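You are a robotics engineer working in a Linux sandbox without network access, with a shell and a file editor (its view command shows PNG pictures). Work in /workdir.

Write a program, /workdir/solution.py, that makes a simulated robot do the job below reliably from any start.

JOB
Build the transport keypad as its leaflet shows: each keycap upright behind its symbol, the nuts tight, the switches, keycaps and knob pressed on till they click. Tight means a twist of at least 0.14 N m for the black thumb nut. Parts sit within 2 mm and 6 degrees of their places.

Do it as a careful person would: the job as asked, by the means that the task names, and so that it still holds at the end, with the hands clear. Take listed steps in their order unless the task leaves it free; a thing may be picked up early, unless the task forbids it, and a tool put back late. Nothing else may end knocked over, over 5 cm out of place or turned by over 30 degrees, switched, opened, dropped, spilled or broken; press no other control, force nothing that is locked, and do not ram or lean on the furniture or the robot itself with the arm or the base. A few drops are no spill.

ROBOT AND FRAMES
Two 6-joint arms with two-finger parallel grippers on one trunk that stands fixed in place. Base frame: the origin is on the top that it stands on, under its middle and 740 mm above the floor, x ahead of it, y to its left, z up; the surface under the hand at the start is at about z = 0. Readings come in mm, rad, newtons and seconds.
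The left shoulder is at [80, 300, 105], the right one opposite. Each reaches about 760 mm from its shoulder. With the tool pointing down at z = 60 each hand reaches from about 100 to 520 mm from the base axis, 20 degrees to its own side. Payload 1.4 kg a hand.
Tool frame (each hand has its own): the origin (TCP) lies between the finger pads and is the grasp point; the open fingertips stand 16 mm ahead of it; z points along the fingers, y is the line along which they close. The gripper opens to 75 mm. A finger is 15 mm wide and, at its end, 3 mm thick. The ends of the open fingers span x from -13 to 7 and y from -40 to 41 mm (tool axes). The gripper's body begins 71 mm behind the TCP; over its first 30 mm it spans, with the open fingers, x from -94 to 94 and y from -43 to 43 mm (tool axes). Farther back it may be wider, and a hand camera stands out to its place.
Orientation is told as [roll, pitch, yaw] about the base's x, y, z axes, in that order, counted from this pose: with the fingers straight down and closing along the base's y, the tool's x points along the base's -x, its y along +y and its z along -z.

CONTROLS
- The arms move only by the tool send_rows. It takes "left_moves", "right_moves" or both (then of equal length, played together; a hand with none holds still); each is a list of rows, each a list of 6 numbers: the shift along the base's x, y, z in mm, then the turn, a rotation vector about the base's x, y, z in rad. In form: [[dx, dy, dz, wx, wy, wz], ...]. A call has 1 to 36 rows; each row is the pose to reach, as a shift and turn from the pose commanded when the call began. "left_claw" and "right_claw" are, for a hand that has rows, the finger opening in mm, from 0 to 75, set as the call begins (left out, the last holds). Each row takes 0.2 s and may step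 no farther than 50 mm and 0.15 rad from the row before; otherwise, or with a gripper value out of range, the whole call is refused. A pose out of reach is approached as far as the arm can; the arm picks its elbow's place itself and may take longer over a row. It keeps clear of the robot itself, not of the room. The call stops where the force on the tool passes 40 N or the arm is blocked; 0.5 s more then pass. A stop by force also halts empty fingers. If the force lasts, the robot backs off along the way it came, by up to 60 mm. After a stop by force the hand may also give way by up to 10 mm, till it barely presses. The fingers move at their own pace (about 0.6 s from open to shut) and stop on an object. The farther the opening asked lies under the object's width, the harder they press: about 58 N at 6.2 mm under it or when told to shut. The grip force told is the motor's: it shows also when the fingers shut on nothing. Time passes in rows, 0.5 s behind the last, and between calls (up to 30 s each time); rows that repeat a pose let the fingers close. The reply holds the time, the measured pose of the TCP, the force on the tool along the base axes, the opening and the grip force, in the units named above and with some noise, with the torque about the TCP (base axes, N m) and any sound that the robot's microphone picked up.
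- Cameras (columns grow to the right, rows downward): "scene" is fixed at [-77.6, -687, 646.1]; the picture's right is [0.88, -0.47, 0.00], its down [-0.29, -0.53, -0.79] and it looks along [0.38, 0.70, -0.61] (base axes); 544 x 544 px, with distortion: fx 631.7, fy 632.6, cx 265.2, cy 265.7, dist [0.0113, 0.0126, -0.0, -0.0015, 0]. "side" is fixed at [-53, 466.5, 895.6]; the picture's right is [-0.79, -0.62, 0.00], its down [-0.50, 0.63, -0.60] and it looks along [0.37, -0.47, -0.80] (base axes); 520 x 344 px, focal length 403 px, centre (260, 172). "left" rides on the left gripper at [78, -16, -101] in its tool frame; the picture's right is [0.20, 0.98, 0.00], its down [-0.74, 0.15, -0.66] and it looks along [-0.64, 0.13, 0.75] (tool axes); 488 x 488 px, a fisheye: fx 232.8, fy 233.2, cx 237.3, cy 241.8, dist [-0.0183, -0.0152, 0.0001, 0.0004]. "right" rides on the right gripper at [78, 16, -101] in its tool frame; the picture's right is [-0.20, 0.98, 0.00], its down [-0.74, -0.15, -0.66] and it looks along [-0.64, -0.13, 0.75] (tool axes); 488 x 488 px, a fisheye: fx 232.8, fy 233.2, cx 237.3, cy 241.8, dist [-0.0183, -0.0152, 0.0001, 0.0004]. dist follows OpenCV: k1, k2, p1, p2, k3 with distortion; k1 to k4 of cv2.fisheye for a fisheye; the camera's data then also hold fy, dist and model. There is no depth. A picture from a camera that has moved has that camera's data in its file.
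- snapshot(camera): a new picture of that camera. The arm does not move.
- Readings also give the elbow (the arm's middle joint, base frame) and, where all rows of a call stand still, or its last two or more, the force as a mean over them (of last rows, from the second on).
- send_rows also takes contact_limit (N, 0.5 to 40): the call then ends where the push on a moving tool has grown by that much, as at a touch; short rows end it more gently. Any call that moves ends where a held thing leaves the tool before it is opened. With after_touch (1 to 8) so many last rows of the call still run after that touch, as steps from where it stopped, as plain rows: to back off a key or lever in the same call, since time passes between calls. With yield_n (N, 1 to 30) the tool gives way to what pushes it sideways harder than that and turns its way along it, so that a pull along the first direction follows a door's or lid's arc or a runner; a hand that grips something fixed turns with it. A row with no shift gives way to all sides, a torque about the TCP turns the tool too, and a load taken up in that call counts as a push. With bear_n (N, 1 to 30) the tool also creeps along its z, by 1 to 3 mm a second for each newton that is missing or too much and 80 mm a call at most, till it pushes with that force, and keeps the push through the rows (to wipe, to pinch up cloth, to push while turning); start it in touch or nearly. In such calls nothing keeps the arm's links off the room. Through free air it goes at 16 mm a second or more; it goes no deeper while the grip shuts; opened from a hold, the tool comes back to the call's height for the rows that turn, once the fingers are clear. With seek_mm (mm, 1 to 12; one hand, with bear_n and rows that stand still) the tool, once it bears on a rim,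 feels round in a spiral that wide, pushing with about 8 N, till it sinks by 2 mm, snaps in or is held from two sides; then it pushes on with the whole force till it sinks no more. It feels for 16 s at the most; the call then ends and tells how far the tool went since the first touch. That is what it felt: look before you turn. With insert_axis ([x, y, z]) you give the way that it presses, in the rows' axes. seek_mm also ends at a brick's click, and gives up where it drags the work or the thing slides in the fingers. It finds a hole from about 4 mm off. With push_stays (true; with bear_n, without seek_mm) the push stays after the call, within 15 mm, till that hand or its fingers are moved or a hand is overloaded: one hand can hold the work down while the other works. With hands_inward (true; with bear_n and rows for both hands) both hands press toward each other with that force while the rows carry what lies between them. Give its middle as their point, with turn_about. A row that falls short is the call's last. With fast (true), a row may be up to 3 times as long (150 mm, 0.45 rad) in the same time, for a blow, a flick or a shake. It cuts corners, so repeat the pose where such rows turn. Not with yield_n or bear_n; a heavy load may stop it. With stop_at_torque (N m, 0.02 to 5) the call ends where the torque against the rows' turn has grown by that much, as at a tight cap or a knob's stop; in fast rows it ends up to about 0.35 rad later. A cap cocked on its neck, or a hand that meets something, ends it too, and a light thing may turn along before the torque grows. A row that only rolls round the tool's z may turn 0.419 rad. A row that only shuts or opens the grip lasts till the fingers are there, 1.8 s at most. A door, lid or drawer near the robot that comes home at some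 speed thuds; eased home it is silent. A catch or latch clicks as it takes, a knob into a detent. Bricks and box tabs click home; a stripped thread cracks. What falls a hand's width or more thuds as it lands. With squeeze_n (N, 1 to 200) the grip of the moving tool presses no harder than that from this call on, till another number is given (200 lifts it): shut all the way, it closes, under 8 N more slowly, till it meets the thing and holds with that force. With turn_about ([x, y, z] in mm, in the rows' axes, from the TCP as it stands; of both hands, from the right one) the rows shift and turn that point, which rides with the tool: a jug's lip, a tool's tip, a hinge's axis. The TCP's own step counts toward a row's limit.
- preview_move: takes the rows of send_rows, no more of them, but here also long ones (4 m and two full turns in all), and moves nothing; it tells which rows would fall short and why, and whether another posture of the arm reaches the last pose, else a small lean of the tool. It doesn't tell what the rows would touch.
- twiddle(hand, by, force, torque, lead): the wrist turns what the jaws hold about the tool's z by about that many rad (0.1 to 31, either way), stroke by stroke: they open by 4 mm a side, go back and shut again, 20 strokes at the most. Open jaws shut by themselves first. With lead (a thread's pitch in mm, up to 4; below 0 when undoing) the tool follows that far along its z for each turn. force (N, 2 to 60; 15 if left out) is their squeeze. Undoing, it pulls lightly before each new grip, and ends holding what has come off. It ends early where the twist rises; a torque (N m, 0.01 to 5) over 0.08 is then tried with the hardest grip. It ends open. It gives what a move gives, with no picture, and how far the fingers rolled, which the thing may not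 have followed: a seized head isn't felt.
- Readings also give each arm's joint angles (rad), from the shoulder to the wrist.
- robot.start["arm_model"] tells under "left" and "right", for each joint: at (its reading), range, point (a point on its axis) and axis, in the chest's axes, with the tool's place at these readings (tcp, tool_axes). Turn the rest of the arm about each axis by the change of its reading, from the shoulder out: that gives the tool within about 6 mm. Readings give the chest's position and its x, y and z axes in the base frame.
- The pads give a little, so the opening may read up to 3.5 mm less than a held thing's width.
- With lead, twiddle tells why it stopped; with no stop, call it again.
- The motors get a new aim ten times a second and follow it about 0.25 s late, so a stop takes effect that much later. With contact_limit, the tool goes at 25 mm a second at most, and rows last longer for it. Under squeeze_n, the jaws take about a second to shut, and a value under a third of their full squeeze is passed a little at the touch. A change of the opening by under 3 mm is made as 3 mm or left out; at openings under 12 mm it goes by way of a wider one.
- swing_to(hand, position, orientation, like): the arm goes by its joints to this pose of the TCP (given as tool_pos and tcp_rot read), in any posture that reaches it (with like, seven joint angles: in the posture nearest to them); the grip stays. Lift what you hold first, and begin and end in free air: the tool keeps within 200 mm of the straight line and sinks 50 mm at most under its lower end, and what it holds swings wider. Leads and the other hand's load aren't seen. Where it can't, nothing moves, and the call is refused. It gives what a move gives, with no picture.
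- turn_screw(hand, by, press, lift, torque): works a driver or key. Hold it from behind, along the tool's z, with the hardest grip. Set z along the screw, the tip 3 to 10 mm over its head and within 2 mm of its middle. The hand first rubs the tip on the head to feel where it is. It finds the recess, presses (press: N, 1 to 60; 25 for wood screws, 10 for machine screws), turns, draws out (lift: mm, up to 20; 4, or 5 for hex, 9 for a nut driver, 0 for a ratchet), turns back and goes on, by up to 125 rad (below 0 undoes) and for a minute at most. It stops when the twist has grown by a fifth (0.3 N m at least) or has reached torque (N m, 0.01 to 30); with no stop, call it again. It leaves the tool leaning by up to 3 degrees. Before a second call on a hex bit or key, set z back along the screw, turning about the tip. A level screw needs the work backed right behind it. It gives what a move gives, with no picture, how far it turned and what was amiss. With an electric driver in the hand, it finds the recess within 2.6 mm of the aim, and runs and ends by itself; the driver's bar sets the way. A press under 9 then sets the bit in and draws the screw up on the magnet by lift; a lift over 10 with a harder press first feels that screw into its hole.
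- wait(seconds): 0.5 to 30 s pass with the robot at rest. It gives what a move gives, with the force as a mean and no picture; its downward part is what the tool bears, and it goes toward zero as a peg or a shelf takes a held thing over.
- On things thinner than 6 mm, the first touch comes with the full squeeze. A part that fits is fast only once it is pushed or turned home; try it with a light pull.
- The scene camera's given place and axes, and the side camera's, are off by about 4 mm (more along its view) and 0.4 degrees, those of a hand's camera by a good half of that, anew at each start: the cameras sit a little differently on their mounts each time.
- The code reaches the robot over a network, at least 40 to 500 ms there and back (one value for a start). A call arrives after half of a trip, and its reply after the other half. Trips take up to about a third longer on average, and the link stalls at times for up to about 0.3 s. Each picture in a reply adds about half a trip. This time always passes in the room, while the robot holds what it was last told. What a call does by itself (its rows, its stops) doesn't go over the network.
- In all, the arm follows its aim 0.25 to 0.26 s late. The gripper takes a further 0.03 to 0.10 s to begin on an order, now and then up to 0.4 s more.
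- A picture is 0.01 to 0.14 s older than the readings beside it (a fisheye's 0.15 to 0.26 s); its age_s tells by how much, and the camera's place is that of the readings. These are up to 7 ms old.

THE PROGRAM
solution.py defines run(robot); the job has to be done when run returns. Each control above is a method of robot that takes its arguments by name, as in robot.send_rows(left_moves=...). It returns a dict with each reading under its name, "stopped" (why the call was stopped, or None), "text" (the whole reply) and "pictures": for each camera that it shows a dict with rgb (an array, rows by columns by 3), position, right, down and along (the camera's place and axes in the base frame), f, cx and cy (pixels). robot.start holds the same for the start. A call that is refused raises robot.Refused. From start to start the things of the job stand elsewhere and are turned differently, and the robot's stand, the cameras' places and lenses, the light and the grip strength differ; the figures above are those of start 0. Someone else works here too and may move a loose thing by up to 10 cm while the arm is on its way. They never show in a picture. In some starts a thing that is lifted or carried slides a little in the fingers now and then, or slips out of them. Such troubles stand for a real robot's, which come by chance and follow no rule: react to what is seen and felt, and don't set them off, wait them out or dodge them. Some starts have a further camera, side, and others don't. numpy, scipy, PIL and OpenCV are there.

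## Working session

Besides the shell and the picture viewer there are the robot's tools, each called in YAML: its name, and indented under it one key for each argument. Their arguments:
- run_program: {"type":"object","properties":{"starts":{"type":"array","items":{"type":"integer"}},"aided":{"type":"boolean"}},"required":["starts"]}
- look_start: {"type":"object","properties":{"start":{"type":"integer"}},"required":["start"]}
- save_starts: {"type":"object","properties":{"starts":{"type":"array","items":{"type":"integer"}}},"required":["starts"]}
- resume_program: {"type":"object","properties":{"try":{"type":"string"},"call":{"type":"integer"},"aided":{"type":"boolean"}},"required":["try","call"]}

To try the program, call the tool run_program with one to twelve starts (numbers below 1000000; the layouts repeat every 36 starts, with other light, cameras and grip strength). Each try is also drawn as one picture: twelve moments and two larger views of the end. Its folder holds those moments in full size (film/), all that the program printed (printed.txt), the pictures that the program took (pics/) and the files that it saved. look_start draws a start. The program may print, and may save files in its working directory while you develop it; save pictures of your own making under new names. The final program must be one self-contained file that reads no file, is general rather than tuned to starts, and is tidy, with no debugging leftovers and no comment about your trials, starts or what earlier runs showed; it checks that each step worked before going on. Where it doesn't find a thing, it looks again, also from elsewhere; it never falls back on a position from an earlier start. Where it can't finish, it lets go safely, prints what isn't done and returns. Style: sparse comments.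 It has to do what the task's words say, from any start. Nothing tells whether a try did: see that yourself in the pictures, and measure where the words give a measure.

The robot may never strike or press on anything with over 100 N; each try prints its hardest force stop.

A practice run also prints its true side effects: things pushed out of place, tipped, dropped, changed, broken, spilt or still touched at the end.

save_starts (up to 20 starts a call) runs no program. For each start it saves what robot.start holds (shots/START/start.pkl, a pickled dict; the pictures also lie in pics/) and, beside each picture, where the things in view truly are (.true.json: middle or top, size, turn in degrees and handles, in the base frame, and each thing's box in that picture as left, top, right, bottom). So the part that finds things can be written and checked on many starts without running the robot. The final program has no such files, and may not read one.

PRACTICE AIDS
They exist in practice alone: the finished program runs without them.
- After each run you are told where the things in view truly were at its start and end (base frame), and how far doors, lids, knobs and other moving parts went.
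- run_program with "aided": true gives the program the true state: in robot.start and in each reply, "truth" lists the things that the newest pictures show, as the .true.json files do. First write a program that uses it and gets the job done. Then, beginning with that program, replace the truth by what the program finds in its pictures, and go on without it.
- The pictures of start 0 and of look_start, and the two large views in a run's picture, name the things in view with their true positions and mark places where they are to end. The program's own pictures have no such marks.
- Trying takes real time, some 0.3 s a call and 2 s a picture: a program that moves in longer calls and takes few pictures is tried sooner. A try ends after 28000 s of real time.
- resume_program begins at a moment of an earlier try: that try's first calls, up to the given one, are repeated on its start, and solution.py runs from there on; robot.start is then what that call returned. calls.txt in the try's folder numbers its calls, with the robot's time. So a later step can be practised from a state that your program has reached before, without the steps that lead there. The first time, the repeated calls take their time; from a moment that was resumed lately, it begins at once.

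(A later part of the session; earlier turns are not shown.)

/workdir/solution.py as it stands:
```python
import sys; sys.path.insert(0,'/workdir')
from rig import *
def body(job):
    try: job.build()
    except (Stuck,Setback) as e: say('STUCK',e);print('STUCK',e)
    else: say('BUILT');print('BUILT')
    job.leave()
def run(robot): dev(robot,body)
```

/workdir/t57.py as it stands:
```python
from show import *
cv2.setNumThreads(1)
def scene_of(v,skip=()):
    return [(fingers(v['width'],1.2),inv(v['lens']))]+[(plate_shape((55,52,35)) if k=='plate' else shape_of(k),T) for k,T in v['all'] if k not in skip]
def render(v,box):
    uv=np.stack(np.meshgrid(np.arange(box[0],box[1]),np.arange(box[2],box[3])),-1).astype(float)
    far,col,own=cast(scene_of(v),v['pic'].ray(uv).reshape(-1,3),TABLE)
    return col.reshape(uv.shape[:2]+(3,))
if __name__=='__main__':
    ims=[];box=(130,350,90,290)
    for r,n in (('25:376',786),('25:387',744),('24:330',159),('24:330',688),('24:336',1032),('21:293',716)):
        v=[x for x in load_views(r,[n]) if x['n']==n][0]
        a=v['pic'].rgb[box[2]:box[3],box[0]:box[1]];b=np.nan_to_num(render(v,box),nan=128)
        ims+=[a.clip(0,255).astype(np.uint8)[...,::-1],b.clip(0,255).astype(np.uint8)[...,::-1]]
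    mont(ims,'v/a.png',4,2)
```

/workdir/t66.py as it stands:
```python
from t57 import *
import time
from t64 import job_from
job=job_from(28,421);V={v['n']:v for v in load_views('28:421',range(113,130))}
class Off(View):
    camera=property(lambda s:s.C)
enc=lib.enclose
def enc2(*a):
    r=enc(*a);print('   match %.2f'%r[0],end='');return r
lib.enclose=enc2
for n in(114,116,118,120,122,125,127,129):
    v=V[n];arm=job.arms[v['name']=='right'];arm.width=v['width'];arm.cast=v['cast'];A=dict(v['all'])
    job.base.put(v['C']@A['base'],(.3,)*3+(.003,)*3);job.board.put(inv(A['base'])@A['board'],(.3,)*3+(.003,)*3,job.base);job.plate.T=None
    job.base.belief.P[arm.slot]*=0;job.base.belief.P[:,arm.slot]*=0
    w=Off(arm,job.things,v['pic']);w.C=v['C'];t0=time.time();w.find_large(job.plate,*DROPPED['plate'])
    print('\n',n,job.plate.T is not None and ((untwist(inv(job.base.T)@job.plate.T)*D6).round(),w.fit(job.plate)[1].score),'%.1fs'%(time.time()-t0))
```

```bash
cd /workdir && sed -n 1520,1990p keypad.py
```

```text
            outer = [stance(arm.name, back @ read) for back, read in zip(backs, above)]
            inner = [np.where(np.arange(6) == 1, np.clip(s, *radius), s) for s in outer]
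            marks = [drawn_in(arm.name, s) for s in (outer[0], *inner, outer[1])]
            T = np.array([arm.chain(inverse(arm.name, read))[-1] for read in through(arm.name, marks, 12)])
            P = apply(T, points)
            margin = min(self.gap(P, arm.held).min() - (18 if bulky else 11), self.clearance(arm, T).min() + 3,
                         self.leeway(P).min() if bulky else np.inf)
            first, last = (drawn_in(arm.name, stance(arm.name, read)) for read in above)
            options.append((margin, [readings[0], first, *marks, last, readings[1]]))
            if margin > 0:
                break
        return through(arm.name, max(options, key=lambda o: o[0])[1], 20 if bulky else 32)


# ---------------------------------------------------------------- the job

TWIST = 0.14 + 0.05 + 0.06  # tight, the wrist's own friction and a margin, in N m


class Job(Bench):
    def __init__(self, robot):
        super().__init__(robot)
        self.working = None

    def park(self, arm):
        self.travel(arm, from_stance(arm.name, np.array([0, 260, 190, 0, 0, 0])))

    def travel(self, arm, goal, **options):
        if self.working not in (None, arm):
            self.park(self.working)
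        self.working = arm
        path = self.route(arm, goal)
        if not arm.send(path + path[-1:] * 2, **options):
            arm.failures.append(goal)
            raise Setback('the way was blocked')
        arm.trim()

    def visit(self, point, roll=0., arms=None):
        """A near view of a point."""
        (cost, goal), arm = min(((self.vantage(arm, np.asarray(point, float), roll), arm) for arm in arms or self.arms),
                                key=lambda o: o[0][0] - 0.5 * (o[1] is self.working))
        if np.isinf(cost):
            raise Setback('no view of the place')
        self.travel(arm, goal, claw=75)
        return View(arm, self.things)

    def look(self, arm, *wanted):
        """Measure the wanted things along with the nearest large one."""
        view = View(arm, self.things)
        others = [t for t in (*self.trays, self.base) if t.T is not None and t not in wanted]
        others.sort(key=lambda t: norm((t.pose - arm.pose)[:2, 3]))
        if not any(t.large and t is not arm.held for t in wanted):
            view.see(others[0])
        return view, [view.see(t) for t in wanted]

    def scan(self, view, parts):
        """Check what is known in a view, and look for those of parts that are missing."""
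        for thing in self.things:
            if thing.known and thing.large and view.covers(thing) and not view.see(thing) and thing in self.trays:
                was, thing.T = thing.T, None
                view.find_large(thing, [TRAY_TOP], LYING, 0.7)
                if thing.T is None:
                    thing.put(was, np.array(LYING) / 3)
        for part in sorted(parts, key=lambda p: p.T is not None):
            if part.T is None and part.large:
                view.find_large(part, *part.haunts)
            elif part.T is not None and not part.parent and view.covers(part):
                view.confirm(part)
        if any(part.T is None and not part.large for part in parts):
            spots = view.spots()
            places = [at(x, y, self.ground(x, y)) for x, y, _ in spots[self.leeway(spots[:, None]) > 20]]
            view.find_small(self.small, parts, places[:14])

    def survey(self):
        for arm, tray in zip(self.arms, self.trays):
            View(arm, self.things, Picture(arm.reply['pictures'][arm.name])).fit_fingers()
            side = np.sign(FEET[arm.name][1])
            for swing in (max(side * arm.q[0], 0.15), -0.3, -0.95):
                arm.move(from_stance(arm.name, np.array([side * swing, 260, 210, 0, 0, 0])), hold=2)
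                view = View(arm, self.things)
                arm.cast = colour_cast(view.pic)
                if tray.T is None:
                    view.find_large(tray, [TRAY_TOP], LYING, 0.7)
                self.scan(view, [self.base] * (tray.T is not None))
            arm.move(from_stance(arm.name, np.array([0, 260, 190, 0, 0, 0])))
        if any(tray.T is None for tray in self.trays):
            raise Stuck('the trays are not to be seen')
        kits = [self.board, self.plate, *self.switches], [*self.nuts, *self.caps, self.knob]
        for arm, tray, kit in list(zip(self.arms, self.trays, kits))[::-1]:
            for x, y, roll in ((60, 55, 0), (60, -55, -0.6), (-70, -50, -0.9), (-70, 50, 0.9)):
                self.scan(self.visit(apply(tray.T, (x, y, TRAY_TOP)), roll, [arm]), kit)
        for part in (self.board, self.base):
            for x, roll in ((-40, 0.5), (40, -0.5)):
                if part.T is not None:
                    self.scan(self.visit(apply(part.T, (x, 0, 10)), roll), [part, self.plate])

    def find(self, part):
        """Search round where a part went missing, then all over the work place. A small one may be salvaged instead."""
        stray, size = bool(part.trail) and not part.large, part.lies[0].size[0]
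        if stray and len(part.trail) > 1 and self.salvage(part, part.trail.pop()):
            return
        points = [apply(t.T, (x, y, TRAY_TOP)) for t in self.trays for x in (-80, 70) for y in (-75, 75)]
        middle = np.mean(points, 0)
        points += [middle + (x, y, 0) for x in (-130, 0, 110) for y in (-70, 70)]
        near = part.trail[0] if part.trail else self.trays[part not in self.switches and not part.large].T[:3, 3]
        points.sort(key=lambda p: norm(p - near))
        points = [near + (x, y, 0) for x, y in ((0, 0), (80, 0), (-70, 0), (0, 100), (0, -100))] + points
        for k, point in enumerate(points):
            niches, marks = self.niches(point, size) if stray else (), []
            for roll in (0, 1, -1) if stray else [0.6 * (k % 3 - 1)]:
                with contextlib.suppress(Setback):
                    view = self.visit((*point[:2], 12), roll)
                    self.scan(view, [self.base] * (self.base.T is None) + [p for p in self.parts if not p.done])
                    if part.T is not None:
                        return
                    marks += [view.strangeness(niches, size)] if len(niches) else []
            if len(marks) > 1 and self.rummage(part, niches, np.array(marks)):
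                return
        raise Stuck(f'the {part.kind} is not to be found')

    def rummage(self, part, niches, marks):
        """Reach for a part at the niches that several views have marked most."""
        size, views = part.lies[0].size[0], np.isfinite(marks).sum(0)
        odds = np.nansum(np.sqrt(np.maximum(marks, 0)), 0) / np.maximum(views, 2.5) * (views > 1)
        for _ in range(3):
            left = odds * 0.75 ** sum(norm((niches - place)[:, :2]) < 0.8 * size for place in part.trail[1:])
            best = (left / (1 + (norm(niches - part.trail[0]) / 300) ** 2)).argmax()
            if left[best] < 0.38:
                break
            weights = np.maximum(odds - 0.9 * odds[best], 0) * (norm(niches - niches[best]) < 0.6 * size)
            if self.salvage(part, weights @ niches / weights.sum()):
                return True
        return False

    def pick(self, arm, part, grip):
        width, opening, planned, grips = part.widths[grip[1]], part.openings[grip[1]], part.pose, part.grips
        self.travel(arm, up(planned @ part.grips[grip], RISE), claw=opening)
        view, _ = self.look(arm)
        if not view.confirm(part):
            raise Setback(f'the {part.kind} is not where it was')
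        change = untwist(inv(planned) @ part.pose)
        if norm(change[:3]) > 8 or norm(change[3:]) > 0.15 or part.grips is not grips:
            raise Setback(f'the {part.kind} lies otherwise than thought')
        arm.move(up(part.pose @ part.grips[grip], 8), step=10, hold=2)
        self.look(arm, part)
        goal = part.pose @ part.grips[grip]
        if part.kind == 'nut' and part.trail and part.onward is None:
            self.feel_nut(arm, part, goal)
        if part is self.plate and part.grips[grip][2, 3] > TIP - PLATE:
            arm.lower(goal, 4, 1)
            arm.ease(-1.5)
        else:
            arm.settle(goal, 1.2 if part.large else 0.8, 0.7 if part.large else 0.5)
            arm.stay(1)
            arm.settle(goal, 1.4, 0.9, hold=2)
        across, high = arm.miss(goal)
        if across > 3 or high > 2.5:
            arm.failures.append(goal)
            if part.trail:
                part.lose()
            raise Setback('something is in the way of the fingers')
        arm.stay(6, claw=0, squeeze_n=part.squeeze)
        if not -3.5 < arm.width - width < 0.9:
            arm.stay(3, claw=opening)
            arm.failures.append(goal)
            part.lose()
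            raise Setback(f'the {part.kind} is not held right')
        part.origin = part.pose
        arm.hold(part, inv(part.grips[grip] @ twist(untwist(inv(goal) @ arm.pose) * (1, 0, 1, 0, 1, 0))))
        if part.large:
            arm.move(up(goal, RISE), step=10)
            arm.settle(up(goal, RISE), 5, 2.5)

    def feel_nut(self, arm, nut, goal):
        """A nut looks much the same upside down, but then it is narrow at the top."""
        arm.settle(up(goal, 4), 1, 0.5, hold=1)
        arm.stay(6, claw=0, squeeze_n=10)
        narrow = 10 < arm.width < nut.widths[0] - 4
        arm.stay(3, claw=nut.openings[0])
        if narrow:
            nut.rest(nut.lies[-1])
            raise Setback('the nut lies upside down')

    def release(self, arm, T, spread, parent=None, play=NUDGED):
        """Let go of the held part, now at T on parent, and back off to see it."""
        part = arm.held
        arm.ease()
        arm.held, arm.clicked = None, False
        part.put(T, spread, parent, play)
        arm.stay(4, claw=min(arm.width + SPARE, 75))
        arm.move(up(arm.pose, RISE), step=15, hold=2)

    def set_down(self, arm, place):
        part, arm.clicked = arm.held, False
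        self.travel(arm, up(place, 20) @ inv(part.T))
        self.look(arm, part)
        if abs(arm.lower(place @ inv(part.T), 5, 2)) > 6 and place is not part.origin:
            raise Setback('the place is not free')
        self.release(arm, place, np.array(part.haunts[1] if part.large else LYING) / 3)
        if not self.look(arm, part)[1][0]:
            part.lose()
            raise Setback(f'the {part.kind} did not stay')

    def put_back(self):
        for arm in self.arms:
            if arm.held:
                self.set_down(arm, arm.held.origin)

    def move_to(self, part, place):
        cost, arm, grip, spin = self.best_grip(part, self.placing, place) if place is not None else [np.inf] * 4
        if np.isinf(cost):
            part.lose()
            raise Setback(f'no way to move the {part.kind}')
        self.pick(arm, part, grip)
        self.set_down(arm, place @ spin)

    def tip_over(self, part):
        """Bring a fallen part one side nearer to upright: take it leaning one way and let go leaning the other."""
        place = self.turning_place(part)
        cost, arm, grip, spin = self.best_grip(part, self.tipping, place) if place is not None else [np.inf] * 4
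        if np.isinf(cost):
            return self.move_to(part, place)
        self.pick(arm, part, grip)
        self.let_fall(arm, place @ part.onward @ spin)

    def let_fall(self, arm, place):
        """Lower the held part till it touches and let it come to rest as it will."""
        part, arm.clicked = arm.held, False
        self.travel(arm, up(place, 20) @ inv(part.T))
        self.look(arm)
        arm.lower(place @ inv(part.T), 5, 2)
        self.release(arm, place, LYING)
        part.lose()

    def salvage(self, part, centre):
        """Take a small part that lies askew or hemmed in to a free place; the second time, topple it there."""
        part.trail.append(centre)
        cost, arm, goal, opening = self.snatch(part, centre)
        if np.isinf(cost):
            return False
        self.travel(arm, up(goal, RISE), claw=opening)
        self.look(arm)
        arm.move(up(goal, 8), step=10, hold=2)
        arm.settle(goal, 1.5, 1, hold=1)
        arm.ease()
        arm.stay(6, claw=0, squeeze_n=20)
        if not 5 < arm.width < opening - 5:
            arm.stay(3, claw=opening)
            arm.move(up(arm.pose, RISE), step=15)
            return False
        part.rest(part.lies[0])
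        arm.hold(part, inv(goal) @ at(*centre - (0, 0, 9), yaw_of(goal) + np.pi))
        arm.grasp = 9
        arm.move(up(arm.pose, RISE), step=10)
        again = part.origin is not None and norm(part.origin[:2, 3] - centre[:2]) < 25
        part.origin = self.landing(arm, part, TO_CAMERA * again)
        self.let_fall(arm, part.origin)
        return True

    def set_base(self, base):
        """Put the base where both hands reach it."""
        for part in (self.board, self.plate):
            if part.T is None:
                with contextlib.suppress(Stuck):
                    self.find(part)
        self.move_to(base, self.base_place())
        other, = (arm for arm in self.arms if arm is not self.working)
        with contextlib.suppress(Setback):
            self.visit(apply(base.T, (0, 0, BASE_TOP)), 0, [other]).see(base)

    def fetch(self, part):
        """Take a part in a grip that suits its seat, righted or regripped if need be; gives the hand and the turn."""
        for _ in range(14):
            if part.T is None:
                self.find(part)
            elif part.onward is not None:
                self.tip_over(part)
            elif np.isfinite(self.effort(part)):
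                _, arm, grip, spin = self.best_grip(part, self.seating, self.base.pose)
                self.pick(arm, part, grip)
                return arm, spin
            elif part is self.board:
                self.set_base(self.base)
            else:
                self.move_to(part, None if part.large else self.stopover(part))
        raise Setback(f'no hand can bring the {part.kind}')

    def check_base(self, arm, *wanted):
        """Measure the base and things on or over it."""
        self.base.loosen(SHOVED)
        _, seen = self.look(arm, *dict.fromkeys([self.base, *wanted]))
        if not seen[0]:
            self.base.lose()
            raise Setback('the base is not where it was')
        return seen[-1]

    def aim_up(self, arm, part, seat):
        """Bring the held part over its seat, measuring both; gives the tool's pose with the part seated."""
        over = lambda aside: part.home.pose @ at(0, aside, part.hover) @ seat @ inv(part.T)
        asides = [y for y in (32, -32) if part.large and np.isfinite(self.strain(arm, over(y)[None]))][:1]
        for aside in (*asides, 0, 0, 0):
            self.travel(arm, over(aside))
            part.loosen(part.play / 20)
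            self.check_base(arm, part.home, part)
            if arm.miss(over(0))[0] < 4:
                break
        return part.home.pose @ seat @ inv(part.T)

    def insert(self, arm, part, seat):
        """Feel for the seat, each time where it is likeliest after the misses so far."""
        steps = np.linspace(-2.4, 2.4, 17)
        shifts = np.stack(np.meshgrid(steps, steps), -1).reshape(-1, 2)
        odds, pushes, arm.clicked = (1 + ((shifts / (0.9, 0.6)) ** 2).sum(1)) ** -1.5, 0, False
        for attempt in range(9):
            if attempt % 3 == 0:
                goal = self.aim_up(arm, part, seat)
            axes = rz(yaw_of(goal))[:2, :2]
            target = at(*axes @ shifts[odds.argmax()]) @ goal
            height = arm.lower(target, part.entry + 2.5, 0.8 if part.large else 0.5, 115 * part.large)
            tried = (arm.pose - goal)[:2, 3] @ axes
            entered = (arm.clicked or height < part.sunk) and not (part.kind == 'nut' and height < 1.5)
            if entered and (not part.forces or arm.push(part.forces)):
                return arm.miss(goal)[1]
            odds *= 1 - 0.8 * np.exp(-(norm(shifts - tried) / 0.8) ** 4)
            arm.ease(6)
            pushes += height < part.sunk
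            if pushes > 2:
                break
        raise Setback(f'the {part.kind} does not go on')

    def fit_on(self, part):
        arm, spin = self.fetch(part)
        seat = part.seat @ spin
        height = self.insert(arm, part, seat)
        if part.kind == 'nut':
            self.release(arm, up(seat, min(height, 5)), (.2, .2, 1.5, .005, .005, .001), part.home, (0, 0, 1, 0, 0, 0))
        else:
            spread = (.4, .4, .2, .002, .002, .003) if part.large else (.2, .2, 1, .005, .005, .02)
            self.release(arm, seat, spread, part.home, np.array(spread) / 3)
        if part is self.plate:
            part.shape = plate_shape((55, 52, 35))
        seen = self.check_base(arm, part.home, part)
        if not seen and not part.forces:
            part.lose()
            raise Setback(f'the {part.kind} is not on its seat')

    def screw(self, nut):
        """Run a nut down its stud stroke by stroke, till it lies on the plate and takes the twist."""
        arm = min(self.arms, key=lambda a: self.seating(a, nut, self.base.pose).min() - 0.3 * (a is self.working))
        tool = lambda yaw, z=0.: down(*apply(nut.pose, (0, 0, nut.grips[0, 0, 2, 3] + z)), yaw)
        yaws = np.arctan2(*(nut.pose[:3, 3] - FEET[arm.name])[1::-1]) + np.arange(-16, 17) * 0.135
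        runs = ndimage.label(np.isfinite(self.strain(arm, tool(yaws), RISE)))[0]
        if not runs.any():
            raise Stuck('the nut is out of reach')
        yaws = yaws[runs == np.bincount(runs)[1:].argmax() + 1][::-1]
        self.travel(arm, tool(yaws[0], RISE), claw=nut.openings[0])
        width, slipping = nut.widths[0], 0
        for _ in range(int(26 * np.pi / (np.ptp(yaws) + 0.1)) + 5):
            self.check_base(arm, nut)
            height = nut.T[2, 3] - PLATE_TOP
            arm.settle(tool(yaws[0]), 1, 1.2)
            arm.stay(3, claw=0, squeeze_n=200)
            held, reached, tight = abs(arm.width - width) < 2, 0, False
            if held:
                arm.steer(tool(yaws[0], -2))
                reached, tight = self.stroke(arm, tool(yaws, -2), 2 if height < 2.2 else len(yaws))
                arm.ease()
            arm.stay(3, claw=nut.openings[0])
            self.base.loosen(NUDGED)
            nut.loosen((0, 0, .5, 0, 0, 0))
            if not held:
                raise Setback('the nut is not held right')
            slipping += (height < 1.8) * (yaws[0] - yaws[reached])
            if tight and height < 3 or slipping > 25:
                arm.move(up(arm.pose, RISE), step=15, hold=2)
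                self.check_base(arm, nut)
                return
            arm.send([arm.as_read(tool(yaw)) for yaw in (*yaws[reached::-2], yaws[0], yaws[0])], fast=True)
        raise Stuck('the nut does not get tight')

    def stroke(self, arm, poses, rows):
        """Turn a nut through poses, so many rows at a time; gives how far it got and whether it is tight."""
        width, path = arm.width, [arm.as_read(T) for T in poses]
        for first in range(1, len(path), rows):
            done = arm.send(path[first:first + rows])
            torque, reached = arm.torque, min(first + rows, len(path)) - 1
            if torque > TWIST - 0.03 and arm.stay() and torque + arm.torque > 2 * TWIST:
                return reached, True
            if not done or arm.width < width - 2:
                return reached, False
        return len(path) - 1, False

    def persist(self, step, part):
        """Try a step again and again, finding anew what has gone."""
        for _ in range(10):
            try:
                self.put_back()
                if self.base.T is None:
                    self.find(self.base)
                return step(part)
            except Setback as trouble:
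                print(f'{trouble}; trying again')
                with contextlib.suppress(Setback):
                    self.working.ease(15)
        raise Stuck(f'the {part.kind} could not be fitted')

    def mount(self, part):
        if part.parent is not part.home:
            self.fit_on(part)
        if part.kind == 'nut':
            self.screw(part)
        part.done = True

    def effort(self, part):
        if part.T is None or part.onward is not None:
            return np.inf
        return self.best_grip(part, self.seating, self.base.pose)[0]

    def inspect(self):
        """The parts that can't be seen at their seats."""
        doubtful = [*self.nuts, *self.caps, self.knob]
        for x, roll in ((-70, 0.6), (70, -0.6), (-90, -0.6), (90, 0.6), (0, 0)):
            if doubtful:
                with contextlib.suppress(Setback):
                    view = self.visit(apply(self.base.T, (x, 0, STUD_TOP)), roll)
                    view.see(self.base)
                    doubtful = [p for p in doubtful
                                if not (view.covers(p) and view.see(p) and view.unlike(p, p.pose) < 0.5)]
        return doubtful

    def assemble(self):
        for group in ([self.board], [self.plate], self.nuts, self.switches, self.caps, [self.knob]):
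            while any(not part.done for part in group):
                self.persist(self.mount, min((part for part in group if not part.done), key=self.effort))

    def build(self):
        self.survey()
        self.persist(self.set_base, self.base)
        self.assemble()
        for part in self.inspect():
            part.lose()
            part.done = False
        self.assemble()

    def leave(self):
        """Let go of what is held, low over where it came from, and take the hands away."""
        with contextlib.suppress(Setback):
            self.put_back()
        for arm in self.arms:
            with contextlib.suppress(Setback):
                if arm.held:
                    self.release(arm, arm.held.pose, LYING)
                if arm is self.working:
                    self.park(arm)


def run(robot):
    job = Job(robot)
    try:
        job.build()
    except (Stuck, Setback, robot.Refused) as trouble:
        print(f'Stopped: {trouble}. Not done:', ', '.join(part.kind for part in job.parts if not part.done))
    else:
        print('The keypad is built.')
    job.leave()
```

```bash
cd /workdir && (timeout 300 python3 t66.py 2>&1 | tail -20) ; (timeout 200 python3 t64.py 415 2>&1 | tail -8); (timeout 250 python3 rp.py 25 363 2>&1 | tail -5)
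```

```text
   match 0.07   match 0.84   match 0.11   match 0.56   match 0.20   match 0.55
 114 (array([  4.,  52.,  10., -19.,  -0.,  -0.]), np.float64(0.6999785740483497)) 6.5s
   match 0.06   match 0.63   match 0.19   match 0.59   match 0.20   match 0.61
 116 (array([  4.,  52.,  10., -19.,   0.,  -0.]), np.float64(0.7803526714950803)) 6.9s
   match 0.08   match 0.82   match 0.20   match 0.64   match 0.21   match 0.51
 118 (array([  4.,  52.,  10., -22.,  -0.,  -0.]), np.float64(0.7034827786143572)) 6.4s
   match 0.06   match 0.87   match 0.20   match 0.75   match 0.24   match 0.50
 120 (array([  4.,  52.,  10., -24.,   0.,  -0.]), np.float64(0.8480497180270267)) 6.8s
   match 0.05   match 0.55   match 0.23   match 0.58   match 0.22   match 0.57
 122 False 6.5s
   match 0.08   match 0.82   match 0.11   match 0.56   match 0.20   match 0.55
 125 (array([  4.,  52.,  10., -19.,  -0.,  -0.]), np.float64(0.7167747187727815)) 7.2s
   match 0.06   match 0.61   match 0.18   match 0.60   match 0.19   match 0.59
 127 (array([  4.,  52.,  10., -19.,   0.,  -0.]), np.float64(0.7800706705939551)) 7.4s
   match 0.08   match 0.87   match 0.20   match 0.64   match 0.21   match 0.48
 129 (array([  4.,  52.,   9., -22.,  -0.,  -0.]), np.float64(0.712719736258048)) 7.7s
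415 [250.  30.   0.   0.   0. 150.] 5.7s
  board none [ 4. -1. 41. 45.  0. -1.] [248.  33.  41.] tilt46
{('board', np.float64(50.0)): 18, ('board', np.float64(34.5)): 6, ('board', 'none'): 1, ('plate', np.int64(50)): 18, ('plate', np.int64(9)): 3}
                   ~~~~~~~^^^^^^^^^^^^^^^^^^^^^^^^^^^^^^^^^^^^^^^^^^^
  File "/workdir/ev.py", line 13, in compare
    rows.append((kind,p-x['centre'][:2],wrap(yaw_of(P)-x['yaw']*DEG,2*np.pi/n)/DEG*(kind!='nut'),tilt_of(P)/DEG-x['tilt']))
                                        ^^^^
NameError: name 'wrap' is not defined
```

```bash
cd /workdir && head -3 ev.py && sed -i '1a from rig import wrap' ev.py && (timeout 250 python3 rp.py 25 363 2>&1 | tail -3); cp keypad.py solution.py; cp keypad.py keypad_032.py; cp -r src src_032
```

```text
# ev.py RUN : what the survey found against the truth, less a common shift per arm
from viz import *
import sys,glob,re
363 3 shift L[2. 5.] R[-1. -3.] [] 27s
```

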